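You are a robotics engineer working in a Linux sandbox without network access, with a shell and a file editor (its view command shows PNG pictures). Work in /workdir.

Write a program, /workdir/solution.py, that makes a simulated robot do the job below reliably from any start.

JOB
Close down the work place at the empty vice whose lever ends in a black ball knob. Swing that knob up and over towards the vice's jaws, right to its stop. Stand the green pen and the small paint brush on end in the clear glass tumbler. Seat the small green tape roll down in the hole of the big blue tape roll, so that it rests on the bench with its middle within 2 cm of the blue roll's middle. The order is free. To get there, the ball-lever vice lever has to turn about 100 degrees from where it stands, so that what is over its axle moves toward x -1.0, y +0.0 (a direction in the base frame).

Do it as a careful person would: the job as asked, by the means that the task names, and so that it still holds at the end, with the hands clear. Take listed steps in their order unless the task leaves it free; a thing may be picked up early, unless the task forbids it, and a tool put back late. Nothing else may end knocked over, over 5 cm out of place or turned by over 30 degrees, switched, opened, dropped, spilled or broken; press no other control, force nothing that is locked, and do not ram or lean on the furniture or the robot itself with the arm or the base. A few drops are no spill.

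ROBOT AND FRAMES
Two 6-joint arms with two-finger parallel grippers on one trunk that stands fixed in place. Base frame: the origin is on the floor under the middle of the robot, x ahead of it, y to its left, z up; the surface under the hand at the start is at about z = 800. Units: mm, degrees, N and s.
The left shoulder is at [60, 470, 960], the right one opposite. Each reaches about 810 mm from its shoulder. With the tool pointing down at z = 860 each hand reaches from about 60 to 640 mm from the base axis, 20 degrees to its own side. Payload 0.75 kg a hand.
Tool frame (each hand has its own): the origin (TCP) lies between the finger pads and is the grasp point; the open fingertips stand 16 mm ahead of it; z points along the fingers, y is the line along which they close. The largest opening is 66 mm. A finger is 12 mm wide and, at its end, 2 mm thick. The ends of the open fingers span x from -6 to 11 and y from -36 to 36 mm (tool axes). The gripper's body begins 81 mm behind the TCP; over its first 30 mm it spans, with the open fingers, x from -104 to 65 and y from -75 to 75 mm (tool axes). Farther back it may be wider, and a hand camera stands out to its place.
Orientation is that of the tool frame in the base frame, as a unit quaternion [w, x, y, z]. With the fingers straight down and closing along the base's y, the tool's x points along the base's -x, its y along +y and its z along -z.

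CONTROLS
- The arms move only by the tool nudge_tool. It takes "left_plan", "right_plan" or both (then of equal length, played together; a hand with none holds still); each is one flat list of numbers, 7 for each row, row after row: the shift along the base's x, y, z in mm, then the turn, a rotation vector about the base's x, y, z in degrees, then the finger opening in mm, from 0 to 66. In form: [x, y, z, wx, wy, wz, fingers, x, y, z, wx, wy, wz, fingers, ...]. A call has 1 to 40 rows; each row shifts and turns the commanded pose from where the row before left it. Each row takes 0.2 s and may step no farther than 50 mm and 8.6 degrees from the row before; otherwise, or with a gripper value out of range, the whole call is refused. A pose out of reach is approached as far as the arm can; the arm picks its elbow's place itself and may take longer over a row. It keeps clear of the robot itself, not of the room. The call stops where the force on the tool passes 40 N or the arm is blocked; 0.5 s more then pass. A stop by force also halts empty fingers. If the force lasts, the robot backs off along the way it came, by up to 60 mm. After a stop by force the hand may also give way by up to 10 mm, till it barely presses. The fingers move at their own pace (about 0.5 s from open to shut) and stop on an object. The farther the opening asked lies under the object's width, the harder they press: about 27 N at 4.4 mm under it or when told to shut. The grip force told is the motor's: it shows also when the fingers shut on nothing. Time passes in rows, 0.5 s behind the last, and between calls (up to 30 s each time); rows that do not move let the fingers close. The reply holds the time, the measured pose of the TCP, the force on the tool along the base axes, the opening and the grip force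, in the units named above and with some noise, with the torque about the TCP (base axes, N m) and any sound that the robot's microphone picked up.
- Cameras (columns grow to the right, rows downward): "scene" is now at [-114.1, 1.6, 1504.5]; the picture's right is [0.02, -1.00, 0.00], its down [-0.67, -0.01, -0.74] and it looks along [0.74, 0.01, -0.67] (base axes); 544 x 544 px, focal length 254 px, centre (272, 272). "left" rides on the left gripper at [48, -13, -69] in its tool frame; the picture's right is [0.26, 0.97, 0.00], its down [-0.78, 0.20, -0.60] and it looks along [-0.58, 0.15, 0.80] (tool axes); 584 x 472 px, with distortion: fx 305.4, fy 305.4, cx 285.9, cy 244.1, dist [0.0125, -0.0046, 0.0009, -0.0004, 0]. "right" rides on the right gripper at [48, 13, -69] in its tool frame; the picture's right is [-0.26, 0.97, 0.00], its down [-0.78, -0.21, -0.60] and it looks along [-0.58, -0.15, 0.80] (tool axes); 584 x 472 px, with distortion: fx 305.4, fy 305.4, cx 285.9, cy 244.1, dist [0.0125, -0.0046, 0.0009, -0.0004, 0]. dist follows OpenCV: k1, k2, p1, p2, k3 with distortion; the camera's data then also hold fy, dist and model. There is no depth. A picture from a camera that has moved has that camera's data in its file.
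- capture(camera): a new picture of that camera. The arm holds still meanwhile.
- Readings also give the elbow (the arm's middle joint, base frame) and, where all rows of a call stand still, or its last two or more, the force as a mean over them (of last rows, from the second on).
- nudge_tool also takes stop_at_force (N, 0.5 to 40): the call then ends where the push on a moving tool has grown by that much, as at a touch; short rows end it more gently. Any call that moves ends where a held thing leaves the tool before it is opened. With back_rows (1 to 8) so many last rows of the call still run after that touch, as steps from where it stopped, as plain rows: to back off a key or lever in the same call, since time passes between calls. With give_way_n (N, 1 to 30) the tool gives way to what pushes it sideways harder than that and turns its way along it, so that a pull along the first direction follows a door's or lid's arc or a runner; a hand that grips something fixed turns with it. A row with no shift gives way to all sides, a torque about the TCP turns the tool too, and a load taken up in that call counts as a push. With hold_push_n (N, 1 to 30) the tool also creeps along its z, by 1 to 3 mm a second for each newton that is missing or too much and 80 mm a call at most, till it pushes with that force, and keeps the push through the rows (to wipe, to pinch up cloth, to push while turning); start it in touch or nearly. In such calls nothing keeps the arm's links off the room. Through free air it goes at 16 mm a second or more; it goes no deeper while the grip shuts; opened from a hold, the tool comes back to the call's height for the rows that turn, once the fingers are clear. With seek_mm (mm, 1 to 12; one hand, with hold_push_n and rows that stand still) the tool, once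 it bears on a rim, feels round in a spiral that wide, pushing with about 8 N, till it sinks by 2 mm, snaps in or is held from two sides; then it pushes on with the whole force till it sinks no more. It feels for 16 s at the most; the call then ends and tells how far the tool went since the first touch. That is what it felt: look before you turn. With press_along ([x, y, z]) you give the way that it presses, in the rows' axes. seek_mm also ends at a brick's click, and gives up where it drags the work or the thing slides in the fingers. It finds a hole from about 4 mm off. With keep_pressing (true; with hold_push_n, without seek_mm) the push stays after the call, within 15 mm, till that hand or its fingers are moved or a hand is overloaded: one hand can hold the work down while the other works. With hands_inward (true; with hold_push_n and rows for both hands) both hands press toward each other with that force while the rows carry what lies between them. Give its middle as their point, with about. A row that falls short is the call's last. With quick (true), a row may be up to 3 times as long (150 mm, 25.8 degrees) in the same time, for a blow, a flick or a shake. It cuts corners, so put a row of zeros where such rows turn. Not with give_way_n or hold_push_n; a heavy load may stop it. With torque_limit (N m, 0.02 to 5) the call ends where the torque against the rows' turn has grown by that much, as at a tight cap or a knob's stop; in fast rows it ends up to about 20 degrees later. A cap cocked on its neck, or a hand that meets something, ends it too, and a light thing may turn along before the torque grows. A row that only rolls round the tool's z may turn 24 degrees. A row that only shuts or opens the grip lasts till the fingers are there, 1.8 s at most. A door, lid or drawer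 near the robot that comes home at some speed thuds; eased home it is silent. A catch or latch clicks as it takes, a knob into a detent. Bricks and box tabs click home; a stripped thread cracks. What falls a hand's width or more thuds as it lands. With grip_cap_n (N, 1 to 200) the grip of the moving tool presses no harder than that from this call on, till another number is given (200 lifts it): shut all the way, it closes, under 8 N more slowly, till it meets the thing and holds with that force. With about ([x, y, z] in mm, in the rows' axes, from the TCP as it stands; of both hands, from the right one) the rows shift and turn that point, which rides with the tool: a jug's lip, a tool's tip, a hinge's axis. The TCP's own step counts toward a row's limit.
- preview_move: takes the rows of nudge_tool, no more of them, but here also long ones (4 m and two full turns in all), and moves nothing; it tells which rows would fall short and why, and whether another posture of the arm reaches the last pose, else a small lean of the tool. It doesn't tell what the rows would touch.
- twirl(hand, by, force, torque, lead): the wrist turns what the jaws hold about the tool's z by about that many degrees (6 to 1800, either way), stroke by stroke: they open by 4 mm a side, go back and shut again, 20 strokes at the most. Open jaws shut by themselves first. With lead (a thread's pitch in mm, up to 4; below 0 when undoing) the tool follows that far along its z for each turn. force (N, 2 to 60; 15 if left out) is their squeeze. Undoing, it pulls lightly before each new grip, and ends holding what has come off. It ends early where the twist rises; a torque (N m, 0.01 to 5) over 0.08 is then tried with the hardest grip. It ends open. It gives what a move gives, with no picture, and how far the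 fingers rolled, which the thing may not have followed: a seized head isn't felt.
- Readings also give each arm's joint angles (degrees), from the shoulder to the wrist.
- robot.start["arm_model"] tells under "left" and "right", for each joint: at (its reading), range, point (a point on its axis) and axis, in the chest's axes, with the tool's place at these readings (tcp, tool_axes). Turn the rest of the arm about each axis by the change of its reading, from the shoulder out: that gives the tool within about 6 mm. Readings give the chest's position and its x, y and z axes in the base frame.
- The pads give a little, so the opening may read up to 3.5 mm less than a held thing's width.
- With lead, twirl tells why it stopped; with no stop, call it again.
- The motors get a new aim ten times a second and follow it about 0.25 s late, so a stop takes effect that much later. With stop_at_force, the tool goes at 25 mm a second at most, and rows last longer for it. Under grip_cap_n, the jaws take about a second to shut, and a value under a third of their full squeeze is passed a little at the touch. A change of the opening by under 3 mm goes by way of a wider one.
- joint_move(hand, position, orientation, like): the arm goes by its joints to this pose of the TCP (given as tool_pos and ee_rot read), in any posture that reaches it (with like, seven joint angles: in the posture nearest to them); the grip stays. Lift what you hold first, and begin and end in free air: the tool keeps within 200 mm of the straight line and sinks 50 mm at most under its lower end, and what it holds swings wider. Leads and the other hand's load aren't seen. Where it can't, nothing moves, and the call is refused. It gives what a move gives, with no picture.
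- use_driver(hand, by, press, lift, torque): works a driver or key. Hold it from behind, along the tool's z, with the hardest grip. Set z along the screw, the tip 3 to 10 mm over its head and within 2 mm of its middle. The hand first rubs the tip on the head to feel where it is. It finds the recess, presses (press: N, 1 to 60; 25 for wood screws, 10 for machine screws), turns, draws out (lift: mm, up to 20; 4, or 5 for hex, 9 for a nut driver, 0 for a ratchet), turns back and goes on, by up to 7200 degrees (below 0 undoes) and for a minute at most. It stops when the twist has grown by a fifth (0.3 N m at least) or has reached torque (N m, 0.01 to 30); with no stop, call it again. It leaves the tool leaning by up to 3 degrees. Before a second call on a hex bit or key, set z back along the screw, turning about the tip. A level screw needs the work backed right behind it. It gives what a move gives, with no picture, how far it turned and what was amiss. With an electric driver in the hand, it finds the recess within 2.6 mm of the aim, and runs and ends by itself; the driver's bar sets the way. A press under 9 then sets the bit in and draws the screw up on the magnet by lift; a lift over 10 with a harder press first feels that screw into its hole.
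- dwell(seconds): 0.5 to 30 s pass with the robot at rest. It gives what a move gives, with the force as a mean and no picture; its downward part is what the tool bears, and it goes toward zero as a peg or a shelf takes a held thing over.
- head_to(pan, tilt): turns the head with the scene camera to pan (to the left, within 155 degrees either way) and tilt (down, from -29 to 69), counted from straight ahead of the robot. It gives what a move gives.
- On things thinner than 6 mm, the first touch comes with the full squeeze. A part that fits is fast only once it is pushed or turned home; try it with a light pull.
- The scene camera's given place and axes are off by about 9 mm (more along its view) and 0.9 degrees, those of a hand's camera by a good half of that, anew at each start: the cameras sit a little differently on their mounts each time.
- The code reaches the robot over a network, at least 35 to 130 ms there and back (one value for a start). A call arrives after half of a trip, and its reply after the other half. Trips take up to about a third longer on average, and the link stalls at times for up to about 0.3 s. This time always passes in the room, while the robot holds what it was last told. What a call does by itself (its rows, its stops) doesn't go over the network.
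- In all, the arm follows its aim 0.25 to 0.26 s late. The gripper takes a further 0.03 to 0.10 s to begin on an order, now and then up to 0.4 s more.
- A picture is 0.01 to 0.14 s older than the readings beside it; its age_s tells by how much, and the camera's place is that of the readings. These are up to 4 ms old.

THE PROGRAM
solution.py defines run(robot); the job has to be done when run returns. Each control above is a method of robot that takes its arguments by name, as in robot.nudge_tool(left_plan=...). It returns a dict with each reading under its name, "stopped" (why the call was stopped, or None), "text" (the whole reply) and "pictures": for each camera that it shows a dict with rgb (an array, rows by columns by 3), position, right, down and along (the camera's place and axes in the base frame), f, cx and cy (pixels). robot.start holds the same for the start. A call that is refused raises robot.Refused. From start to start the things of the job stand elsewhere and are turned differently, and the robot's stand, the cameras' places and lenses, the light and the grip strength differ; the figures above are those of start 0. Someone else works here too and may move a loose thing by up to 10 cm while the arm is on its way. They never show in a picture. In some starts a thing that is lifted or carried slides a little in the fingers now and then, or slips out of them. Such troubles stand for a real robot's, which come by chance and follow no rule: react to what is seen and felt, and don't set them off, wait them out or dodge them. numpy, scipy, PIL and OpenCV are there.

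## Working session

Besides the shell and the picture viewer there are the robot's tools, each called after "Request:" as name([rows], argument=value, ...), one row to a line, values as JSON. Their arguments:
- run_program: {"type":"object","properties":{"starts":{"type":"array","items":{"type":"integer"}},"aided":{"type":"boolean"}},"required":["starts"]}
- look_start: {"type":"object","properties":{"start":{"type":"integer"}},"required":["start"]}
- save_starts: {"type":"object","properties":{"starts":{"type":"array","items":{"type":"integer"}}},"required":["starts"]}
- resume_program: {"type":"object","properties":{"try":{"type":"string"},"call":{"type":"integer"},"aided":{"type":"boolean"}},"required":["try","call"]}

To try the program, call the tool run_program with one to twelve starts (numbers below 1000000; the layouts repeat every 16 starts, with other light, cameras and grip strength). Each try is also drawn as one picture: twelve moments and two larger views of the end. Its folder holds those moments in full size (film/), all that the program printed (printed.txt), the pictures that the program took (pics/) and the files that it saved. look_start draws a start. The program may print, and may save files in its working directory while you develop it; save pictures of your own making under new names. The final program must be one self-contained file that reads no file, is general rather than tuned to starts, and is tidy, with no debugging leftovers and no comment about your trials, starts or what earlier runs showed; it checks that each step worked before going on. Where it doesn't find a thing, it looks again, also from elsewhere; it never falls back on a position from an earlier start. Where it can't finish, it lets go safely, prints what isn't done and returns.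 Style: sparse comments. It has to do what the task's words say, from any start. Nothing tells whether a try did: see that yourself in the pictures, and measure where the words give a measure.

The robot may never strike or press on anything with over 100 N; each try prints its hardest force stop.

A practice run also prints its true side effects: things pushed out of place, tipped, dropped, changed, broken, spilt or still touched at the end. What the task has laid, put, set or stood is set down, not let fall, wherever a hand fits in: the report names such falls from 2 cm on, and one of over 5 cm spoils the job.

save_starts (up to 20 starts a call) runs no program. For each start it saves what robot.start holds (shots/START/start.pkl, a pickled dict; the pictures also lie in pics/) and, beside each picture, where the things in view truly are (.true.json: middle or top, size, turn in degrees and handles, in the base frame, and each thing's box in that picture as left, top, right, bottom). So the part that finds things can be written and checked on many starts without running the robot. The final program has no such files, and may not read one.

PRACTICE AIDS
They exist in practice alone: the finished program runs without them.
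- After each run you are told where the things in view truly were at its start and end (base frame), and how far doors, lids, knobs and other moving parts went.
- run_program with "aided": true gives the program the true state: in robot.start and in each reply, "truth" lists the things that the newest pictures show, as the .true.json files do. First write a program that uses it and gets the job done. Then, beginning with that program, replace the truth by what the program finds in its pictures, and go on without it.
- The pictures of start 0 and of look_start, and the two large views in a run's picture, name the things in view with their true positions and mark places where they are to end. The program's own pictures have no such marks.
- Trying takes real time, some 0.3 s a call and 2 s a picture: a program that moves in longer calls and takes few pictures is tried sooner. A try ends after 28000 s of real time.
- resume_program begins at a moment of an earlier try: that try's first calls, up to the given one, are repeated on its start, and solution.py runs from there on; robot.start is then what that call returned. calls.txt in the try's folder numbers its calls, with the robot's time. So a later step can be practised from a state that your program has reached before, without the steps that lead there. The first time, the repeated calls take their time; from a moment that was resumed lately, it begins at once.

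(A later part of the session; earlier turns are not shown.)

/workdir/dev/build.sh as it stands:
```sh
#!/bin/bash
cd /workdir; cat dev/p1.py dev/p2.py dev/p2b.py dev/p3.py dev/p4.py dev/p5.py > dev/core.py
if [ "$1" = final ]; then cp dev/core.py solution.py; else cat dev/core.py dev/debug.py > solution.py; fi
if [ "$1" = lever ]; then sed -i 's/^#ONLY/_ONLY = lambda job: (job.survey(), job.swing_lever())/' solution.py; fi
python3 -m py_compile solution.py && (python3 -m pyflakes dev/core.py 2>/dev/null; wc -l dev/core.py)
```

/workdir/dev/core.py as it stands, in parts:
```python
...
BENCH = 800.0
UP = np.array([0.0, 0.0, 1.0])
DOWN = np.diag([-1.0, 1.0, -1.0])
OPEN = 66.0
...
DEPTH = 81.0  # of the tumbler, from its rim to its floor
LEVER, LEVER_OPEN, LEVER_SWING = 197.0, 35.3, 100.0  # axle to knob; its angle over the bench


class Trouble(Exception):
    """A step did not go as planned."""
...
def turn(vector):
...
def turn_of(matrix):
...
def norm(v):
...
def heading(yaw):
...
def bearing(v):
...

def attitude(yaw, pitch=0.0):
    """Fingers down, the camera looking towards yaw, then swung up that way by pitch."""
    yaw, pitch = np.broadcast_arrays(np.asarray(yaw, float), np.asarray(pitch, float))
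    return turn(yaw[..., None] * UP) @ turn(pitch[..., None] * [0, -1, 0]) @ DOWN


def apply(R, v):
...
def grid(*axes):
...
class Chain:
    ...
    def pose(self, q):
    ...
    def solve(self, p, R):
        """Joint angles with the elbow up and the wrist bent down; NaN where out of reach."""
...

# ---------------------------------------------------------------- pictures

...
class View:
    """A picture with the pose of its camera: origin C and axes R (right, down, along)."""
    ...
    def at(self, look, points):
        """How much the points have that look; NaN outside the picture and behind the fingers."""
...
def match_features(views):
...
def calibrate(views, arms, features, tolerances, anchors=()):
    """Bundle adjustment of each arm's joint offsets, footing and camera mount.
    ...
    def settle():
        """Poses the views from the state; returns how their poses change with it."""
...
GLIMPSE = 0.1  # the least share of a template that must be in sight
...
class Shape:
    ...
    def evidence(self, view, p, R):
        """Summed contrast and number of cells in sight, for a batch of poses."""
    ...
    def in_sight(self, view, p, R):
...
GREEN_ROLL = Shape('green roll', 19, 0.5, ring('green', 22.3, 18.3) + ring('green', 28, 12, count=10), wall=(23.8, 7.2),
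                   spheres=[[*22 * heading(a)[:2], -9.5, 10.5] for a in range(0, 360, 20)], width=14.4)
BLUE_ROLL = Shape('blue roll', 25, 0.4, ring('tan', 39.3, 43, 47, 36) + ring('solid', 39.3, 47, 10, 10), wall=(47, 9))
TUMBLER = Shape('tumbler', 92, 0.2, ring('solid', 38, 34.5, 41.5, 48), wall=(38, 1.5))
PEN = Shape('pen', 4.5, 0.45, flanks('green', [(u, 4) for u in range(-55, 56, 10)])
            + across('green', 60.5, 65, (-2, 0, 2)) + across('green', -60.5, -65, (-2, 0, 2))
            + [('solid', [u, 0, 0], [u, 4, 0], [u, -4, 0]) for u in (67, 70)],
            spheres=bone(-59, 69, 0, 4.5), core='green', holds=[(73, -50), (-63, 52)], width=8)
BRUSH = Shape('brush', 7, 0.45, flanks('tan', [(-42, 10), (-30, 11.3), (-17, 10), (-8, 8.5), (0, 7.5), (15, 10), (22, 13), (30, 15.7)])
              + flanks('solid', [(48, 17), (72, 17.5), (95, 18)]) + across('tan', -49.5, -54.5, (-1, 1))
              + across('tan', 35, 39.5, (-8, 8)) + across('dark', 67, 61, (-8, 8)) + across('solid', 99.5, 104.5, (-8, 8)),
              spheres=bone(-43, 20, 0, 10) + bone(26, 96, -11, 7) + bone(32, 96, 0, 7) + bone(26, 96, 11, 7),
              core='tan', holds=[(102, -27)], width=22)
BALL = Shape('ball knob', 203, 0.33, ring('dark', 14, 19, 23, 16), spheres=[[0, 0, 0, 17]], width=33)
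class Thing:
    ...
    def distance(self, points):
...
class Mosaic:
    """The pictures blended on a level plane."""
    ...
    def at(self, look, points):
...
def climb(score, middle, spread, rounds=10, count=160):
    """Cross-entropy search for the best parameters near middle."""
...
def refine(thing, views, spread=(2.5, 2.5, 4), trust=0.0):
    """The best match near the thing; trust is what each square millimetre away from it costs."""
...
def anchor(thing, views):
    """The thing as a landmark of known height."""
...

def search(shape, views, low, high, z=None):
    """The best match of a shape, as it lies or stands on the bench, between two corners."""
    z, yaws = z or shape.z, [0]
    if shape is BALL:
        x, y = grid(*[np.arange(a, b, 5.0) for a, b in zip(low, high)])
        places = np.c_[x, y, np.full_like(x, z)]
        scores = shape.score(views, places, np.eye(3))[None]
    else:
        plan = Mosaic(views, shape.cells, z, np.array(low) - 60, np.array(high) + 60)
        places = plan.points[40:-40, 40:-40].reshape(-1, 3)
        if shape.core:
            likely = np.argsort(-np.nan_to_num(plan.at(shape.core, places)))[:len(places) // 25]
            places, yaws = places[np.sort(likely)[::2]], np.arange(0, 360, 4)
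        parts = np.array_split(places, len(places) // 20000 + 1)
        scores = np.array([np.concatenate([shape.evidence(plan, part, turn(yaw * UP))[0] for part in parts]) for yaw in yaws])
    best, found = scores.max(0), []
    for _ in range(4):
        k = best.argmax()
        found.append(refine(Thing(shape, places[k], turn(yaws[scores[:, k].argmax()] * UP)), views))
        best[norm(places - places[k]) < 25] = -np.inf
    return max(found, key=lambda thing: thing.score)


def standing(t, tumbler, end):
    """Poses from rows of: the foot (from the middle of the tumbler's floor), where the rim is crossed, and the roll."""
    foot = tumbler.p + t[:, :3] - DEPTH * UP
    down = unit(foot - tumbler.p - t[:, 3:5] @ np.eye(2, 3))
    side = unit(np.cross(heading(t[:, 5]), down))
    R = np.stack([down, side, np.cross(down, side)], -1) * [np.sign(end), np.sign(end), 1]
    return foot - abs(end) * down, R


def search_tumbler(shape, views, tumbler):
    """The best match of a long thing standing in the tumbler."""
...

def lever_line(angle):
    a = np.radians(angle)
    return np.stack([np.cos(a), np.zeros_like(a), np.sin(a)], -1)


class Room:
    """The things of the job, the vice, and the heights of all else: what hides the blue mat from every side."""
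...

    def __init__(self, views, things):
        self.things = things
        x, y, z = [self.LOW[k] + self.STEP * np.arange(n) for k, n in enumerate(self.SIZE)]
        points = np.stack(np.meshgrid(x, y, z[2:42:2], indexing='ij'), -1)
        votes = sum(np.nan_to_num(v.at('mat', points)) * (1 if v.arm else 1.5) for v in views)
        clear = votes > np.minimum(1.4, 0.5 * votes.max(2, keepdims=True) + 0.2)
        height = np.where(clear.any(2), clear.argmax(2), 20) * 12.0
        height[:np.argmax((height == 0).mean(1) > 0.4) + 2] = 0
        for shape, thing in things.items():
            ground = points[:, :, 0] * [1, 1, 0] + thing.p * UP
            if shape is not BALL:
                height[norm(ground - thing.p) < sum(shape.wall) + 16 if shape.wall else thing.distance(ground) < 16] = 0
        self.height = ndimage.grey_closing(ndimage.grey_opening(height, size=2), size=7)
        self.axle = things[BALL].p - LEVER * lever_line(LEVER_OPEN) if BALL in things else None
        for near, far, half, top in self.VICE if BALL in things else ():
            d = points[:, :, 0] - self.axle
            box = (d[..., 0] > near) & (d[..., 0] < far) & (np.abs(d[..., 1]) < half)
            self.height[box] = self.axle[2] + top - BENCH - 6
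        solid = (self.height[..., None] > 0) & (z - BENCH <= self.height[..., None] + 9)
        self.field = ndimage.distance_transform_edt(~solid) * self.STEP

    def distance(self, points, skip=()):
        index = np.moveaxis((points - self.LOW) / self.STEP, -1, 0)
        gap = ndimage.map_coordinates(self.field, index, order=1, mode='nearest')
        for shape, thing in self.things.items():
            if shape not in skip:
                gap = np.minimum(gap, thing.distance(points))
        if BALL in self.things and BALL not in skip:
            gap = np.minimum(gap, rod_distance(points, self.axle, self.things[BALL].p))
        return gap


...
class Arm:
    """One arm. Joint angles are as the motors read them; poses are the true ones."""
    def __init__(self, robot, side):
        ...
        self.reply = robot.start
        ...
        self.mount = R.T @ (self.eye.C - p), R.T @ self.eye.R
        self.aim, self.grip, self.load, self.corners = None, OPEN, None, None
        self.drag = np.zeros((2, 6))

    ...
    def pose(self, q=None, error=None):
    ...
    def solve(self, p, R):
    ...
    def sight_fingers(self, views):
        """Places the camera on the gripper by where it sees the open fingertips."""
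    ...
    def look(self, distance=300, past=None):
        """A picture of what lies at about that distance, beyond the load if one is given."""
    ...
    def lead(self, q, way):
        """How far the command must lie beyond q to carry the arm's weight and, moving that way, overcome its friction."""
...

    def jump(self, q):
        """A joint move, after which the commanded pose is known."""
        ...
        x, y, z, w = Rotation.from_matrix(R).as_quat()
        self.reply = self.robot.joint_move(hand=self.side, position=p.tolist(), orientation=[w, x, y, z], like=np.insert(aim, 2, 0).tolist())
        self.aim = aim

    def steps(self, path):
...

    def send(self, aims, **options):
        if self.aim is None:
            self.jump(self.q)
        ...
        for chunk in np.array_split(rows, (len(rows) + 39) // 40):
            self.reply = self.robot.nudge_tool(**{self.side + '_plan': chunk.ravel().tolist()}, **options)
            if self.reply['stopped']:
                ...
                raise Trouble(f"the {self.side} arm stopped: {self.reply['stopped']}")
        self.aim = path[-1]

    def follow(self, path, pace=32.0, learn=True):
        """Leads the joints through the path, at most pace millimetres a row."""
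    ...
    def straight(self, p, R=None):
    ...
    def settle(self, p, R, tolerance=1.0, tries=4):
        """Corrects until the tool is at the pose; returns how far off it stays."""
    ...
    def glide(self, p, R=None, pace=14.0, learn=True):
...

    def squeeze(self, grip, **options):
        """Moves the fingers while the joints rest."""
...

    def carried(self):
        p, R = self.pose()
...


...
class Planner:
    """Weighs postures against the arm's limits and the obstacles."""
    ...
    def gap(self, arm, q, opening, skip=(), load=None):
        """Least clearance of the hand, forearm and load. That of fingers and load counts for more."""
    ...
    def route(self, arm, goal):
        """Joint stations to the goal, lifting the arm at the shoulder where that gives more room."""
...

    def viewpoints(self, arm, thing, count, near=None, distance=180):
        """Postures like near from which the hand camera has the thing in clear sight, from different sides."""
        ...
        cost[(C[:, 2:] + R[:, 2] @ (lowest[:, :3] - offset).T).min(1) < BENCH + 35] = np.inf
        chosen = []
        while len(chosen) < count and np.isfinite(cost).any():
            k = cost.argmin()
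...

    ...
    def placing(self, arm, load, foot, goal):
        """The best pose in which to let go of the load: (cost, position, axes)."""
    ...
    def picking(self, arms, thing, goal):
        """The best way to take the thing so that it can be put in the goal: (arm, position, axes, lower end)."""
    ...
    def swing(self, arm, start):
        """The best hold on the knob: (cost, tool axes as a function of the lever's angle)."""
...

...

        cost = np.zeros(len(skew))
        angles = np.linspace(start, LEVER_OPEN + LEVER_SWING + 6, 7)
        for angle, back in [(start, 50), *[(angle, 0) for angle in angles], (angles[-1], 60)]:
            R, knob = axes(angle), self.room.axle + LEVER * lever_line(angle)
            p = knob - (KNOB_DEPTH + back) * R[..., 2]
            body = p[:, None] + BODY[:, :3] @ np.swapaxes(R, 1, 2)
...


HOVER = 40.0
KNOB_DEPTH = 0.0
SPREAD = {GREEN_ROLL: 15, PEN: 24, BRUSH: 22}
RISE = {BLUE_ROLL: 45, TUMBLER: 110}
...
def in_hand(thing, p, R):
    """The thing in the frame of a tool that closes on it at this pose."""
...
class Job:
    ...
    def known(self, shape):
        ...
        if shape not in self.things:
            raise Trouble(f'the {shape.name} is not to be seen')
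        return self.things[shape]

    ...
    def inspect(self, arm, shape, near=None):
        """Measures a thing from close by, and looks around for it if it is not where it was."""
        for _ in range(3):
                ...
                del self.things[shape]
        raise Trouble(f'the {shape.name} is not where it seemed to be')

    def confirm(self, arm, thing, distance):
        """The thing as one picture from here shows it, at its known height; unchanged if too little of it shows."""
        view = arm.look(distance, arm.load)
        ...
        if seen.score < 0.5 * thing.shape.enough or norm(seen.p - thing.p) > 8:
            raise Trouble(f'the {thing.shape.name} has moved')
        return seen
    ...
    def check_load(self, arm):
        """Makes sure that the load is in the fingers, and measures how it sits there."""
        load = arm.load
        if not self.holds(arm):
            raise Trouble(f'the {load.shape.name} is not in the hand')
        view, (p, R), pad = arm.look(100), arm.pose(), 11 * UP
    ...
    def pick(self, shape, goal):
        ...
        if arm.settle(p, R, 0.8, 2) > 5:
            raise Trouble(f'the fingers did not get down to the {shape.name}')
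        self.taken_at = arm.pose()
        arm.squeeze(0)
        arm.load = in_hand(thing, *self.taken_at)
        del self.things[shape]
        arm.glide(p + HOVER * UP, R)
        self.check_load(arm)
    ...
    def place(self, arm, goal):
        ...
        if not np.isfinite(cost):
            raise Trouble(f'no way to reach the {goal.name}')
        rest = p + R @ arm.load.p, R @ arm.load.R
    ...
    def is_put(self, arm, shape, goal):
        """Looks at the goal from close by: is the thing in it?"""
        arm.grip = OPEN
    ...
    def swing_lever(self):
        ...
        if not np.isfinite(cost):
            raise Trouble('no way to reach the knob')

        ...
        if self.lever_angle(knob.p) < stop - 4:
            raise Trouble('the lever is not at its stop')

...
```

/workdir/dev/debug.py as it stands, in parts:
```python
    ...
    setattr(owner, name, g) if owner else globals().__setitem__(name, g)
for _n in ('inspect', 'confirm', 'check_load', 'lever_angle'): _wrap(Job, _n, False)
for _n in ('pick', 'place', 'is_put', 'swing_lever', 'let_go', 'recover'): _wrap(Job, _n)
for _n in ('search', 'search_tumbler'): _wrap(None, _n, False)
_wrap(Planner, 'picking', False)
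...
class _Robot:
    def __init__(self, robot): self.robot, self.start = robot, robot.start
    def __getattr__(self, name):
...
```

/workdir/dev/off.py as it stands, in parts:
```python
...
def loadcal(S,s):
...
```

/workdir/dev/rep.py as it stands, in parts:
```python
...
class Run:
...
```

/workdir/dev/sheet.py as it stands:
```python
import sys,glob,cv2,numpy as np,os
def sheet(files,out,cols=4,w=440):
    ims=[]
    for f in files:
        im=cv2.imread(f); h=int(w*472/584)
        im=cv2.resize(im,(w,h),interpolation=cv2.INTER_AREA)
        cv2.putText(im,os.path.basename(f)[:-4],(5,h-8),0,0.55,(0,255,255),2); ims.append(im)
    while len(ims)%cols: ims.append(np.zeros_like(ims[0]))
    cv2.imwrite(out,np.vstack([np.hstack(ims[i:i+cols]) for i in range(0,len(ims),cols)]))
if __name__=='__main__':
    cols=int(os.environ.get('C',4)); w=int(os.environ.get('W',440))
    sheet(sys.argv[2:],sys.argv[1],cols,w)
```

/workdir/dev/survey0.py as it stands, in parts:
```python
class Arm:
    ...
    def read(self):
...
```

```bash
cd /workdir && awk '$1>=54' runs/011_start3/dbg.txt | cut -c1-150; cd runs/011_start3; ls pics | tail -16 | grep png; cd ../..; C=4 W=440 python3 dev/sheet.py dev/a.png $(ls runs/011_start3/pics/*.png | tail -7)
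```

```text
 54   move r [ 265. -474. 1153.] err [-1.3  0.9 -0.3] dq [ 3 -3  3 -1 -1  1] F [-1  2 -8] o 66.1 t 106.1
 55   move l [ 657.  151. 1059.] err [-1.1 -2.1  4.2] dq [ 2  1 -9 -1  6  3] F [-26  16 -10] o 66.1 t 111.0
 57   move l [ 642.  124. 1032.] err [ 0.7 -1.2  0.1] dq [-2  0 -2  8 -6 -6] F [ 23 -19   2] o 66.1 t 113.2
 59   move l [ 705.  214. 1065.] err [-1.3 -0.8  2.3] dq [ 1 -4  4  3 -2 -2] F [ 5 -2  6] o 66.1 t 116.6
 60 search  -> <ball knob [ 728.4  126.5 1006.3] ax[100   0   0] s0.52>
 60 inspect  -> <ball knob [ 728.4  126.5 1006.3] ax[100   0   0] s0.52>
 60 lever_angle  -> 35.30
 61   move l [ 679.  133. 1019.] err [-3.2 -1.2 -4.6] dq [ 2 -3 11 -6 -3  7] F [-18  13   1] o 66.1 t 120.8
 62   move l [ 680.  135. 1018.] err [-1.6  1.3 -5.2] dq [-1 -2 11 -3 -4  4] F [-17  11   1] o 66.1 t 122.2
 63   move l [ 682.  134. 1023.] err [ 0.3  0.1 -0.6] dq [-1  0  0  1 -2 -2] F [-15  14   1] o 66.1 t 123.7
 65   move l [ 727.  126. 1005.] err [-1.4 -0.6 -1. ] dq [ 2 -1  1  1  4  2] F [-22  17   0] o 66.1 t 125.8
 66   move l [ 729.  127. 1007.] err [0.4 0.1 0.3] dq [ 0  0  1 -7 -2  2] F [-21  15   2] o 66.1 t 127.2
 67   squeeze (0,) o 34.0 gf 32.7 shift [0.3 0.1 0.4]
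 68   TRUE ball-lever vice lever [601.0, 113.0, 941.0] None None None 75.3
 68   move l [ 667.  126. 1064.] err [-1.6 -0.8  2.2] dq [  1  -5   9 -13  -7   4] F [ 26 -18   0] o 34.4 t 131.7
 69   TRUE ball-lever vice lever [577.0, 113.0, 948.0] None None None 50.8
 69   move l [ 588.  124. 1090.] err [-2.5 -2.4  2.1] dq [ 2 -5  6 -3 -7 -2] F [ 19 -16   0] o 34.4 t 134.3
 70   TRUE ball-lever vice lever [552.0, 113.0, 945.0] None None None 25.9
 70   move l [ 506.  122. 1080.] err [-3.2 -4.7 -0.3] dq [ 4 -2  5 -4 -8 -2] F [ 18 -20   1] o 33.5 t 136.9
 71   TRUE ball-lever vice lever [531.0, 113.0, 931.0] None None None 1.2
 71   move l [ 436.  120. 1037.] err [-2.  -6.5 -3.2] dq [  4   4   2  -6 -12  -7] F [ 20 -22  -6] o 33.1 t 139.5
 72   TRUE ball-lever vice lever [530.0, 113.0, 930.0] None None None -0.5
 72   move l [ 432.  120. 1033.] err [-0.8 -6.4 -2.5] dq [  2   3   2  -6 -14  -8] F [ 21 -24  -6] o 33.1 t 141.2
 73   TRUE ball-lever vice lever [528.0, 113.0, 928.0] None None None -2.4
 73   move l [ 427.  120. 1029.] err [-0.8 -6.5 -2.3] dq [  2   3   2  -5 -15 -10] F [ 21 -18  -9] o 33.1 t 142.8
 74   TRUE ball-lever vice lever [527.0, 113.0, 927.0] None None None -4.2
 74   move l [ 423.  120. 1024.] err [-0.3 -6.5 -2.3] dq [  1   3   2  -4 -18  -9] F [ 24 -21 -12] o 33.1 t 144.4
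 75   TRUE ball-lever vice lever [526.0, 113.0, 926.0] None None None -5.6
 75   move l [ 419.  120. 1020.] err [ 1.  -6.3 -0.7] dq [ -1   1   2  -6 -22  -6] F [ 29 -24 -11] o 33.1 t 146.0
 76   TRUE ball-lever vice lever [526.0, 113.0, 925.0] None None None -6.0
 76   move l [ 418.  120. 1019.] err [ 4.3 -6.8  3.1] dq [ -2   2  -1 -19 -21   3] F [ 24 -17   2] o 33.3 t 147.8
 77   squeeze (0,) o 33.3 gf 32.7 shift [ 0.5 -0.1  0.1]
 78   squeeze (66.0,) o 66.1 gf 0.0 shift [-0.3 -0.3 -0.2]
 79   move l [ 368.  123. 1053.] err [-1.3  0.8  0.2] dq [ 1 -4  5 -2 -2 -1] F [  8 -14   0] o 66.1 t 153.8
 80   move l [ 328.  130. 1057.] err [-0.6  1.2 -0.6] dq [-1 -3  4  2 -4  3] F [  6 -16   0] o 66.1 t 155.5
 82   move l [ 345.  211. 1047.] err [ 0.4 -2.2  0.1] dq [ 1  3 -3 -1 -1  1] F [  4 -13   0] o 66.1 t 157.5
 84   move l [ 353.   35. 1065.] err [-0.3 -0.3  0.9] dq [ 1  1 -2 -1  2  2] F [-3 17 -5] o 66.1 t 160.2
 85 search  -> <ball knob [ 414.6  120.8 1011.6] ax[100   0   0] s0.52>
 85 inspect  -> <ball knob [ 414.6  120.8 1011.6] ax[100   0   0] s0.52>
 85 lever_angle  -> 142.11
 85 swing_lever () -> None
 85 errors [-0.2  0.6 -0.2 -2.4  2.3 -0.4 -0.1 -0.6  0.9  0.1 -0.2  0.  -7.2  0.4 -5.1 -0.1  0.5 -0.3] [ 0.3  0.2 -0.6  1.1 -1.3  4.9 -0.8  0.5  1.3 -
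064_right.png
068_left.png
071_left.png
073_left.png
078_left.png
099_left.png
101_left.png
104_left.png
```

View /workdir/dev/a.png

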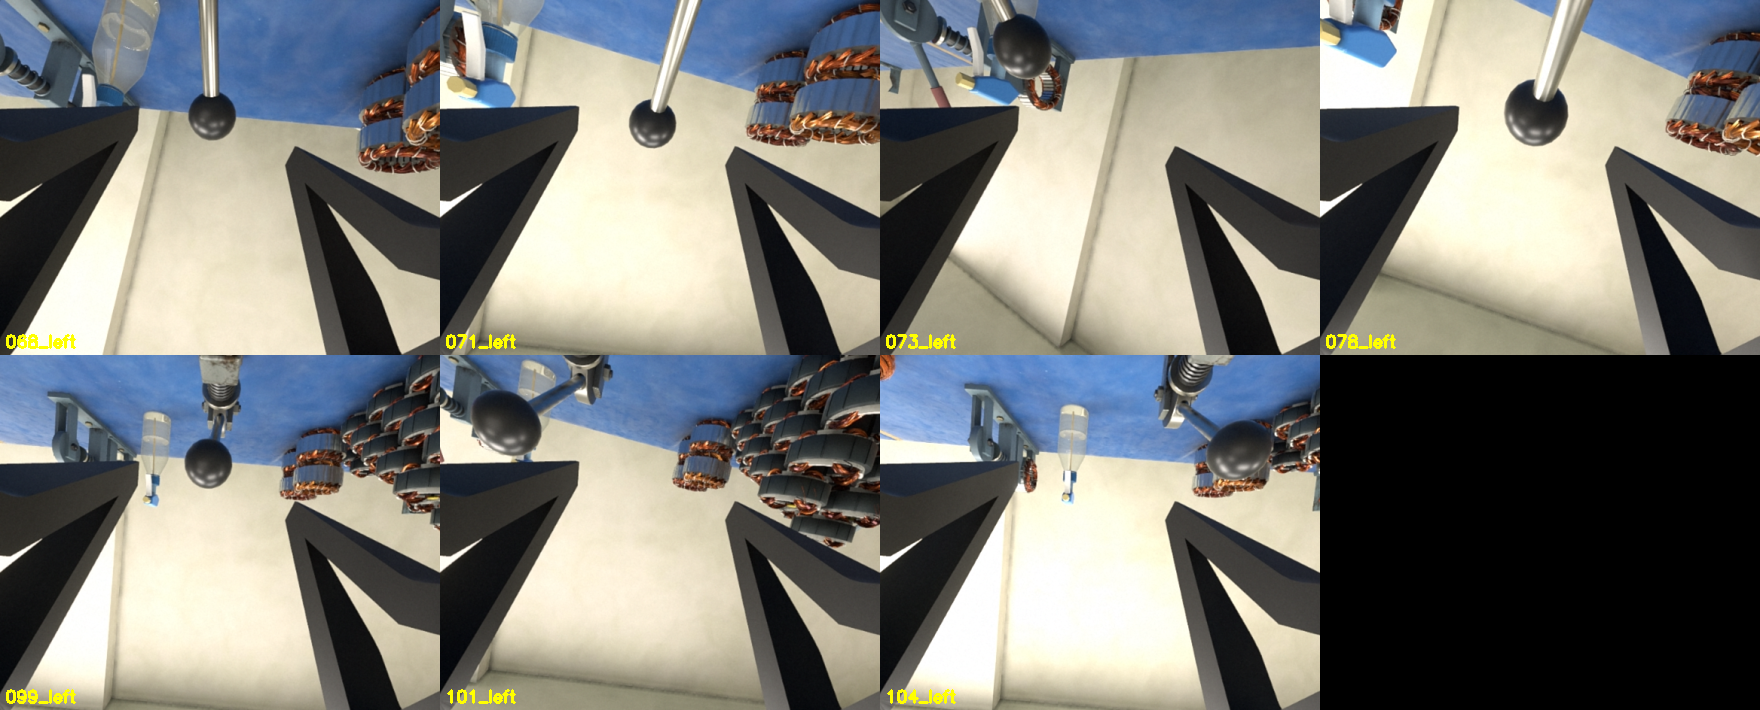

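```bash
cd /workdir
cat > dev/ed.py <<'E'
def sub(f,a,b):
    f='dev/'+f+'.py'; s=open(f).read(); assert s.count(a)==1,(f,a,s.count(a)); open(f,'w').write(s.replace(a,b))
def cut(f,a,b,new):
    f='dev/'+f+'.py'; s=open(f).read(); assert s.count(a)==1,(f,a,s.count(a)); i=s.index(a); j=s.index(b,i+1) if b else len(s); open(f,'w').write(s[:i]+new+s[j:])
E
python3 - <<'E'
import sys; sys.path.insert(0,'dev')
from ed import *
cut('p2b','def search(shape','def standing','''def best_match(shape, views, places, yaws, scores):
    """The best of the few most promising places, after refining each."""
    found, scores = [], scores.copy()
    for _ in range(4):
        k = scores.argmax()
        found.append(refine(Thing(shape, places[k], turn(yaws[k] * UP)), views))
        scores[norm(places - places[k]) < 25] = -np.inf
    return max(found, key=lambda thing: thing.score)


def search(shape, views, low, high, z=None):
    """The best match of a shape, as it lies or stands on the bench, between two corners."""
    plan = Mosaic(views, shape.cells, z or shape.z, np.array(low) - 60, np.array(high) + 60)
    places, yaws = plan.points[40:-40, 40:-40].reshape(-1, 3), np.zeros(1)
    if shape.core:
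        likely = np.argsort(-np.nan_to_num(plan.at(shape.core, places)))[:len(places) // 25]
        places, yaws = places[np.sort(likely)[::2]], np.arange(0, 360, 4)
    parts = np.array_split(places, len(places) // 20000 + 1)
    scores = np.array([np.concatenate([shape.evidence(plan, part, turn(yaw * UP))[0] for part in parts]) for yaw in yaws])
    return best_match(shape, views, places, yaws[scores.argmax(0)], scores.max(0))


def search_knob(views, axle=None):
    """The best match of the knob: on its arc about the axle, or anywhere at its height if that is not known."""
    if axle is None:
        places = np.c_[tuple(grid(np.arange(450, 900, 5.0), np.arange(-500, 500, 5.0), [BALL.z]))]
    else:
        angle, outward, aside = grid(np.arange(LEVER_OPEN - 6, LEVER_OPEN + LEVER_SWING + 15, 1.2), *[np.arange(-16, 17, 4)] * 2)
        places = axle + (LEVER + outward[:, None]) * lever_line(angle) + aside[:, None] * [0, 1, 0]
    return best_match(BALL, views, places, np.zeros(len(places)), BALL.score(views, places, np.eye(3)))


''')
cut('p2b','def lever_line','class Room','')
sub('p1','''def attitude(''','''def lever_line(angle):
    a = np.radians(angle)
    return np.stack([np.cos(a), np.zeros_like(a), np.sin(a)], -1)


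def attitude(''')
cut('p2b','    def __init__(self, views, things):','    def distance(self, points, skip','''    def __init__(self, views, things):
        self.things = things
        x, y, self.levels = [self.LOW[k] + self.STEP * np.arange(n) for k, n in enumerate(self.SIZE)]
        points = np.stack(np.meshgrid(x, y, self.levels[2:42:2], indexing='ij'), -1)
        self.ground = points[:, :, 0] * [1, 1, 0]
        votes = sum(np.nan_to_num(v.at('mat', points)) * (1 if v.arm else 1.5) for v in views)
        clear = votes > np.minimum(1.4, 0.5 * votes.max(2, keepdims=True) + 0.2)
        height = np.where(clear.any(2), clear.argmax(2), 20) * 12.0
        front = np.argmax((height == 0).mean(1) > 0.4) + 2
        height[:front], self.front = 0, x[front]
        for shape, thing in things.items():
            level = self.ground + thing.p * UP
            if shape is not BALL:
                height[norm(level - thing.p) < sum(shape.wall) + 16 if shape.wall else thing.distance(level) < 16] = 0
        self.height = ndimage.grey_closing(ndimage.grey_opening(height, size=2), size=7)
        self.place_vice()

    def place_vice(self):
        """Puts the vice where the knob of its open lever tells."""
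        height = self.height.copy()
        self.axle = self.things[BALL].p - LEVER * lever_line(LEVER_OPEN) if BALL in self.things else None
        for near, far, half, top in self.VICE if BALL in self.things else ():
            x, y, _ = np.moveaxis(self.ground - self.axle, -1, 0)
            height[(x > near) & (x < far) & (np.abs(y) < half)] = self.axle[2] + top - BENCH - 6
        solid = (height[..., None] > 0) & (self.levels - BENCH <= height[..., None] + 9)
        self.field = ndimage.distance_transform_edt(~solid) * self.STEP

''')
sub('p3','''        self.reply = self.robot.joint_move(hand=self.side, position=p.tolist(), orientation=[w, x, y, z], like=np.insert(aim, 2, 0).tolist())
        self.aim = aim
''','''        self.command('joint_move', hand=self.side, position=p.tolist(), orientation=[w, x, y, z], like=np.insert(aim, 2, 0).tolist())
        self.aim = aim
''')
sub('p3','''    def jump(self, q):''','''    def command(self, control, **arguments):
        try:
            self.reply = getattr(self.robot, control)(**arguments)
        except self.robot.Refused as refusal:
            raise Trouble(f'the {self.side} arm refused: {refusal}') from refusal
        if self.reply['stopped']:
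            self.aim = None
            raise Trouble(f"the {self.side} arm stopped: {self.reply['stopped']}")

    def jump(self, q):''')
cut('p3','    def send(self, aims','        if self.aim is None','    def send(self, aims):\n')
cut('p3',"            self.reply = self.robot.nudge_tool","        self.aim = path[-1]","""            self.command('nudge_tool', **{self.side + '_plan': chunk.ravel().tolist()})
""")
cut('p3','    def squeeze(self','    def carried','''    def squeeze(self, grip):
        """Moves the fingers while the joints rest."""
        self.grip = float(np.clip(grip, 0, OPEN))
        self.send(np.tile(self.q + self.lead(self.q, 0), (6, 1)))

    def withdraw(self):
        """Leaves a tight place by the way noted on entering it, as far as the arm reaches."""
        if self.way_out:
            (up, back), (p, R) = self.way_out, self.pose()
            path = self.straight(p + up * UP - back * R[:, 2])
            path = path[np.isfinite(path).all(1).cumprod() > 0]
            if len(path):
                self.follow(path, 14)
        self.way_out = None

''')
sub('p3','self.aim, self.grip, self.load, self.corners = None, OPEN, None, None','self.aim = self.load = self.corners = self.way_out = None\n        self.grip = OPEN')
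sub('p4','''        chosen = []
''','''        if arm.load:
            cost += np.clip((self.room.front + 50 - (C + R @ (arm.load.p - offset))[:, 0]) / 15, 0, 6)
        chosen = []
''')
sub('p4','''angles = np.linspace(start, LEVER_OPEN + LEVER_SWING + 6, 7)''','''angles = np.linspace(start, LEVER_OPEN + LEVER_SWING + LEVER_BEYOND, 7)''')
sub('p4','(KNOB_DEPTH + back)','back')
sub('p4','KNOB_DEPTH = 0.0\n','')
sub('p1','LEVER, LEVER_OPEN, LEVER_SWING = 197.0, 35.3, 100.0  # axle to knob; its angle over the bench\n','LEVER, LEVER_OPEN = 197.0, 35.3  # from axle to knob, and its angle over the bench\nLEVER_SWING, LEVER_BEYOND = 100.0, 12.0  # the stop is felt for that much past the swing\n')
E
cat > dev/p5.py <<'E'


# ---------------------------------------------------------------- the job

# Left hand poses over the bench, mirrored for the right one: x, y, z, yaw, pitch.
SURVEY = [(270, 470, 1070, 0, 0), (270, 340, 1060, 0, -10), (270, 210, 1060, -10, 0), (270, 80, 1060, -25, 5),
          (330, -10, 1080, -50, 30), (400, 110, 1060, -20, 5), (380, 180, 1070, -110, 0), (410, 250, 1060, 0, 0),
          (360, 250, 1060, 70, 0), (410, 380, 1070, 10, -5), (400, 500, 1070, -10, 0), (330, 400, 1080, -50, 25)]
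LOOSE = (GREEN_ROLL, BLUE_ROLL, TUMBLER, BRUSH, PEN)
GOALS = {GREEN_ROLL: BLUE_ROLL, BRUSH: TUMBLER, PEN: TUMBLER}


class Job:
    def __init__(self, robot):
        self.robot = robot
        self.arms = [Arm(robot, 'left'), Arm(robot, 'right')]
        self.things, self.handled, self.measured = {}, {}, {}
        self.plan = self.taken_at = self.foot = None
        self.sweeps = 0

    # Getting about and looking.

    def home(self, arm):
        return arm.chain.solve(np.array([260.0, 480 * arm.sign, 1150]), DOWN)

    def travel(self, arm, q):
        for other in self.arms:
            if other is not arm and np.abs(other.q - self.home(other)).max() > 5:
                other.follow(self.plan.route(other, self.home(other)) if self.plan else self.home(other))
        arm.follow(self.plan.route(arm, q) if self.plan else q)

    def sweep(self, arms):
        """Pictures of the whole bench, each time from somewhat different places."""
        views, shift = [], 30 * min(self.sweeps, 1) * heading(140.0 * self.sweeps)
        self.sweeps += 1
        for arm in arms:
            for x, y, z, yaw, pitch in SURVEY:
                q = arm.chain.solve([x, y * arm.sign, z] + shift, attitude(yaw * arm.sign, pitch))
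                if np.isfinite(q).all() and (not self.plan or self.plan.gap(arm, q, OPEN, load=arm.load) > 15):
                    self.travel(arm, q)
                    views.append(arm.look(past=arm.load))
        return views

    def spot(self, shape, views, low=(200, -700), high=(580, 700), z=None):
        """Notes the best match of a thing. A weak one serves as a place to look at from close by."""
        if shape is BALL:
            thing = search_knob(views, self.plan.room.axle if BALL in self.handled else None)
        else:
            thing = search(shape, views, low, high, z)
        self.things.pop(shape, None)
        if thing.score > 0.6 * shape.enough:
            self.things[shape] = thing
        if shape is BALL and self.plan and BALL not in self.handled:
            self.plan.room.place_vice()
        return thing

    def survey(self):
        """Calibrates the arms on the bench's own landmarks, finds the things and maps what is in the way."""
        for arm in self.arms:
            arm.jump(self.home(arm))
        self.robot.head_to(pan=0, tilt=45)
        views = [View(self.robot.capture(camera='scene')['pictures']['scene'])] + self.sweep(self.arms)
        for arm in self.arms:
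            arm.sight_fingers([v for v in views if v.arm is arm])
        features = match_features(views)
        calibrate(views, self.arms, features, (0.08, 0.05, 0.025, 0.012, 0.008))
        for shape in LOOSE:
            self.spot(shape, views)
        anchors = [anchor(thing, views) for thing in self.things.values()]
        calibrate(views, self.arms, features, (0.012, 0.008), [a for a in anchors if len(a[1]) > 1])
        for shape, thing in self.things.items():
            self.things[shape] = refine(Thing(shape, np.r_[thing.p[:2], shape.z], thing.R), views)
        self.spot(BALL, views)
        self.plan = Planner(Room(views, self.things))

    def known(self, shape):
        if shape not in self.things:
            self.spot(shape, self.sweep([arm for arm in self.arms if arm.load] or self.arms))
        if shape not in self.things:
            raise Trouble(f'the {shape.name} is not to be seen')
        return self.things[shape]

    def photograph(self, arm, thing, distance, near=None):
        views, todo = [], self.plan.viewpoints(arm, thing, near, distance)
        while todo:
            self.travel(arm, todo.pop(int(np.abs(todo - arm.q).max(1).argmin())))
            views.append(arm.look(distance, arm.load))
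        return views

    def inspect(self, arm, shape, near=None):
        """Measures a thing from close by, and looks around for it if it is not where it was."""
        for _ in range(3):
            last = self.known(shape)
            views = self.photograph(arm, last, 180, near)
            thing = self.spot(shape, views, last.p[:2] - 20, last.p[:2] + 20, last.p[2])
            if thing.sure and shape.score(views[-1:], thing.p[None], thing.R)[0] > 0.6 * shape.enough:
                self.measured[shape] = arm
                return thing, views
            self.things[shape] = last
            self.spot(shape, self.photograph(arm, last, 290), last.p[:2] - 170, last.p[:2] + 170)
        raise Trouble(f'the {shape.name} is not where it seemed to be')

    def confirm(self, arm, thing, distance):
        """The thing as one picture from here shows it, at its known height; unchanged if too little of it shows."""
        view = arm.look(distance, arm.load)
        if thing.shape.in_sight(view, thing.p, thing.R) <= GLIMPSE:
            return thing
        seen = refine(thing, [view], (2, 2, 2 if thing.shape is BALL else 1e-3), 0.002)
        if seen.score < 0.5 * thing.shape.enough or norm(seen.p - thing.p) > 8:
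            self.measured.pop(thing.shape, None)
            raise Trouble(f'the {thing.shape.name} has moved')
        return seen

    # Taking and putting.

    def holds(self, arm):
        return bool(arm.load) and 0.45 * arm.load.shape.width < arm.opening < 1.3 * arm.load.shape.width + 2

    def check_load(self, arm):
        """Makes sure that the load is in the fingers, and measures how it sits there."""
        load = arm.load
        if not self.holds(arm):
            raise Trouble(f'the {load.shape.name} is not in the hand')
        view, (p, R), pad = arm.look(100), arm.pose(), 11 * UP
        pivots = np.array([[0, 1, 0], np.cross([0, 1, 0], load.R[:, 0]) if load.shape.holds else [1, 0, 0]])

        def seat(t):
            spin = turn(t[:, 3:] @ pivots)
            return apply(spin, load.p - pad) + pad + t[:, :3], spin @ load.R

        def score(t):
            where, axes = seat(t)
            return load.shape.score([view], p + where @ R.T, R @ axes) - 0.004 * np.square(t / [4, 0.5, 2, 5, 2]).sum(1)

        best, value = climb(score, np.zeros(5), [4, 1, 2, 6, 2], 12)
        where, axes = seat(best[None])
        if value > 0.7 * load.shape.enough:
            arm.load = Thing(load.shape, where[0], axes[0], value)
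        return Thing(load.shape, where[0], axes[0], value)

    def over_goal(self, arm, load, foot):
        """Joint angles like those in which the load will be let into its goal."""
        goal = GOALS[load.shape]
        _, p, R = self.plan.placing(arm, load, foot, self.known(goal))
        q = arm.solve(p + RISE[goal] * UP, R)
        return q if np.isfinite(q).all() else arm.q

    def pick(self, shape):
        goal = GOALS[shape]
        arm, p, R, foot = self.plan.picking(self.arms, self.known(shape), self.known(goal))
        arm.grip = OPEN
        if self.measured.get(goal) is not arm:
            self.inspect(arm, goal, self.over_goal(arm, in_hand(self.things[shape], p, R), foot))
        thing, _ = self.inspect(arm, shape, arm.solve(p, R))
        arm, p, R, self.foot = self.plan.picking([arm], thing, self.known(goal))
        arm.grip = shape.width + SPREAD[shape]
        self.travel(arm, arm.solve(p + HOVER * UP, R))
        arm.way_out = HOVER, 0
        arm.settle(p + HOVER * UP, R, 2)
        seen = self.confirm(arm, thing, 135)
        swivel = turn(turn_of(seen.R @ thing.R.T) * (seen.R[:, 0] @ thing.R[:, 0] > 0))
        p, R, thing = seen.p + swivel @ (p - thing.p), swivel @ R, Thing(shape, seen.p, swivel @ thing.R)
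        arm.glide(p + 7 * UP, R)
        arm.settle(p + 7 * UP, R)
        arm.glide(p, R)
        if arm.settle(p, R, 0.8, 2) > 5:
            raise Trouble(f'the fingers did not get down to the {shape.name}')
        self.taken_at = arm.pose()
        arm.squeeze(0)
        arm.load = in_hand(self.things.pop(shape) and thing, *self.taken_at)
        arm.withdraw()
        self.check_load(arm)
        return arm

    def let_go(self, arm, wider, way_out):
        self.things[arm.load.shape] = arm.carried()
        width, arm.load, arm.way_out = arm.opening, None, way_out
        arm.squeeze(width + wider)
        arm.withdraw()

    def put_back(self, arm):
        p, R = self.taken_at
        self.travel(arm, arm.solve(p + HOVER * UP, R))
        arm.way_out = HOVER, 0
        arm.glide(p + UP, R, 8)
        self.let_go(arm, 14, (HOVER, 0))

    def place(self, arm):
        goal = GOALS[arm.load.shape]
        if goal is TUMBLER or self.measured.get(goal) is not arm:
            self.inspect(arm, goal, self.over_goal(arm, arm.load, self.foot))
        target, rise = self.things[goal], RISE[goal] * UP
        cost, p, R = self.plan.placing(arm, arm.load, self.foot, target)
        if not np.isfinite(cost):
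            self.put_back(arm)
            raise Trouble(f'no way to reach the {goal.name}')
        rest = p + R @ arm.load.p, R @ arm.load.R
        self.travel(arm, arm.solve(p + rise, R))
        self.check_load(arm)
        R = rest[1] @ arm.load.R.T
        p = rest[0] - R @ arm.load.p
        arm.settle(p + rise, R, 2)
        if goal is BLUE_ROLL:
            p = p + self.confirm(arm, target, 135).p - target.p
        arm.way_out = RISE[goal], 0
        arm.glide(p + 20 * UP, R)
        arm.settle(p + 20 * UP, R)
        arm.glide(p, R, 8)
        if arm.settle(p, R, 1.5, 1) > 8:
            raise Trouble(f'the {arm.load.shape.name} did not get down into the {goal.name}')
        if goal is TUMBLER:
            self.confirm(arm, target, 100)
            self.let_go(arm, 14, (0, 55))
        else:
            self.let_go(arm, 5, arm.way_out)

    def is_put(self, shape):
        """Looks at the goal from close by: is the thing in it?"""
        arm, goal = self.handled[shape], GOALS[shape]
        arm.grip = OPEN
        target, views = self.inspect(arm, goal)
        if goal is BLUE_ROLL:
            thing = search(shape, views, target.p[:2] - 25, target.p[:2] + 25, target.p[2] - 6)
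            done = thing.sure and norm((thing.p - target.p)[:2]) < 12 and thing.p[2] < target.p[2] - 2
        else:
            thing = search_tumbler(shape, views, target)
            done = thing.score > 0.7 * shape.enough
        if done or thing.sure:
            self.things[shape] = thing
        return done

    def put(self, shape):
        arm = next((arm for arm in self.arms if arm.load), None)
        if not arm and shape in self.handled and self.is_put(shape):
            return
        self.handled[shape] = arm or self.pick(shape)
        self.place(self.handled[shape])
        if not self.is_put(shape):
            raise Trouble(f'the {shape.name} is not in the {GOALS[shape].name}')

    # The lever.

    def lever_angle(self, knob):
        x, _, z = knob - self.plan.room.axle
        return np.degrees(np.arctan2(z, x))

    def lead_knob(self, arm, axes):
        """Takes the gripped knob along its arc, yielding to the lever's own path, until it goes no farther."""
        axle, end = self.plan.room.axle, LEVER_OPEN + LEVER_SWING
        aim = angle = self.lever_angle(arm.pose()[0])
        while aim < end + LEVER_BEYOND:
            angles = np.linspace(aim, aim + np.clip(end - aim, 2, 12), 4)[1:]
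            try:
                arm.follow([arm.solve(axle + LEVER * lever_line(a), axes(a)) for a in angles], 10, False)
            finally:
                knob = arm.pose()[0]
                self.things[BALL] = Thing(BALL, knob)
            if abs(arm.opening - BALL.width) > 6:
                raise Trouble('the knob is not in the hand')
            gain, angle, aim = self.lever_angle(knob) - angle, self.lever_angle(knob), angles[-1]
            if angle > end - 3 and gain < 0.8:
                return
            if aim - angle > 6:
                break
            axle = axle + 0.6 * (knob - axle - LEVER * lever_line(angle))
        raise Trouble('the lever did not come to its stop')

    def swing_lever(self):
        start = self.lever_angle(self.known(BALL).p)
        arm = min(self.arms, key=lambda arm: self.plan.swing(arm, start)[0])
        arm.grip = OPEN
        knob, _ = self.inspect(arm, BALL)
        start = self.lever_angle(knob.p)
        cost, axes = self.plan.swing(arm, start)
        if not np.isfinite(cost):
            raise Trouble('no way to reach the knob')
        R = axes(start)
        self.travel(arm, arm.solve(knob.p - 50 * R[:, 2], R))
        arm.settle(knob.p - 50 * R[:, 2], R, 2)
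        p = self.confirm(arm, knob, 135).p
        self.handled[BALL], arm.way_out = arm, (0, 60)
        arm.glide(p, R)
        arm.settle(p, R, 1.5)
        arm.squeeze(0)
        self.lead_knob(arm, axes)
        arm.squeeze(OPEN)
        arm.withdraw()
        if self.lever_angle(self.inspect(arm, BALL)[0].p) < LEVER_OPEN + LEVER_SWING - 1:
            raise Trouble('the lever is not at its stop')

    # Keeping on.

    def recover(self):
        """Forgets a load that is gone, opens fingers that carry nothing and leaves tight places."""
        for arm in self.arms:
            if arm.load and not self.holds(arm):
                lost, arm.load = arm.carried(), None
                self.things[lost.shape] = Thing(lost.shape, np.r_[lost.p[:2], lost.shape.z], turn(bearing(lost.R[:, 0]) * UP))
            if not arm.load and arm.grip == 0:
                arm.squeeze(arm.opening + 25)
            arm.withdraw()

    def attempt(self, step, *arguments, tries=5):
        for _ in range(tries):
            try:
                self.recover()
                step(*arguments)
                return True
            except Trouble as trouble:
                print(trouble)
        return False

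    def clear_hands(self):
        for arm in self.arms:
            if arm.load:
                self.put_back(arm)
            arm.grip = OPEN
            self.travel(arm, self.home(arm))

    def run(self):
        undone = []
        surveyed = self.attempt(self.survey, tries=3)
        for shape, goal in GOALS.items():
            if not (surveyed and self.attempt(self.put, shape)):
                undone.append(f'the {shape.name} into the {goal.name}')
                self.attempt(self.clear_hands)
        if not (surveyed and self.attempt(self.swing_lever)):
            undone.append('the lever to its stop')
        if not self.attempt(self.clear_hands):
            undone.append('the hands out of the way')
        print('Not done: ' + '; '.join(undone) if undone else 'The work place is closed down.')


def run(robot):
    Job(robot).run()
E
python3 - <<'E'
import sys; sys.path.insert(0,'dev')
from ed import *
sub('p4','def viewpoints(self, arm, thing, count, near=None, distance=180):','def viewpoints(self, arm, thing, near, distance):')
sub('p4','len(chosen) < count','len(chosen) < 3')
sub('p5','''        arm.load = in_hand(self.things.pop(shape) and thing, *self.taken_at)
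''','''        arm.load = in_hand(thing, *self.taken_at)
        del self.things[shape]
''')
sub('debug',"('inspect', 'confirm', 'check_load', 'lever_angle')","('confirm', 'check_load')")
sub('debug',"'let_go', 'recover')","'let_go', 'put_back')")
sub('debug',"('search', 'search_tumbler')","('search', 'search_tumbler', 'search_knob')")
sub('debug',"self.robot, self.start = robot, robot.start","self.robot, self.start, self.Refused = robot, robot.start, robot.Refused")
E
dev/build.sh; cat > dev/t7.py <<'E'
import sys; sys.path.insert(0,'dev')
from off import *
import core as S
for s in range(int(sys.argv[1]),13,2):
    views,arms=loadcal(S,s); t=time.time(); b=S.search_knob(views); t1=time.time()-t
    b2=S.search_knob(views,b.p-S.LEVER*S.lever_line(S.LEVER_OPEN))
    print(s,b.p,round(b.score,2),b2.p,round(b2.score,2),round(t1,1))
E
export OMP_NUM_THREADS=1; python3 dev/t7.py 1 & python3 dev/t7.py 2; wait
```

```text
1335 dev/core.py
2 [ 739.29  -83.92 1001.47] 0.47 [ 739.27  -83.93 1001.48] 0.47 2.1
4 [ 729.46  113.84 1002.98] 0.51 [ 729.44  113.84 1002.98] 0.51 1.6
6 [ 733.43  118.33 1003.96] 0.45 [ 733.42  118.33 1003.97] 0.45 2.0
8 [738.52 106.37 997.42] 0.41 [738.51 106.37 997.42] 0.41 1.8
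10 [ 730.31  -94.77 1002.99] 0.48 [ 730.3   -94.77 1003.  ] 0.48 1.7
12 [ 728.37  -97.02 1005.69] 0.46 [ 728.39  -97.01 1005.67] 0.46 2.1
1 [ 737.12  123.76 1004.07] 0.49 [ 737.05  123.81 1004.07] 0.49 2.2
3 [733.55 122.71 999.82] 0.46 [733.59 122.72 999.86] 0.46 2.0
5 [ 734.05  -87.39 1002.23] 0.46 [ 734.05  -87.38 1002.21] 0.46 1.7
7 [ 736.45  111.1  1002.49] 0.53 [ 736.45  111.12 1002.49] 0.53 1.9
9 [ 729.02  208.7  1005.6 ] 0.39 [ 728.96  208.68 1005.61] 0.39 1.9
11 [734.71 -82.77 999.22] 0.47 [734.71 -82.76 999.2 ] 0.47 1.7
```

```bash
cd /workdir && python3 - <<'E'
import sys; sys.path.insert(0,'dev')
from ed import *
sub('p5','''            self.things[shape] = thing
        if shape is BALL and self.plan and BALL not in self.handled:
            self.plan.room.place_vice()
''','''            self.things[shape] = thing
            if shape is BALL and self.plan and BALL not in self.handled:
                self.plan.room.place_vice()
''')
E
dev/build.sh; cat > dev/lg.sh <<'E'
#!/bin/bash
# lg.sh RUN [from] [to]: the log without moves
awk -v a=${2:-54} -v b=${3:-9999} '$1>=a && $1<=b' runs/$1/dbg.txt | grep -v "  move" | sed 's/insulating tape/green/; s/masking tape/blue/; s/ball-lever vice //; s/\.0\b//g; s/ None//g; s/  */ /g' | cut -c1-120
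E
chmod +x dev/lg.sh
```

```text
1335 dev/core.py
```

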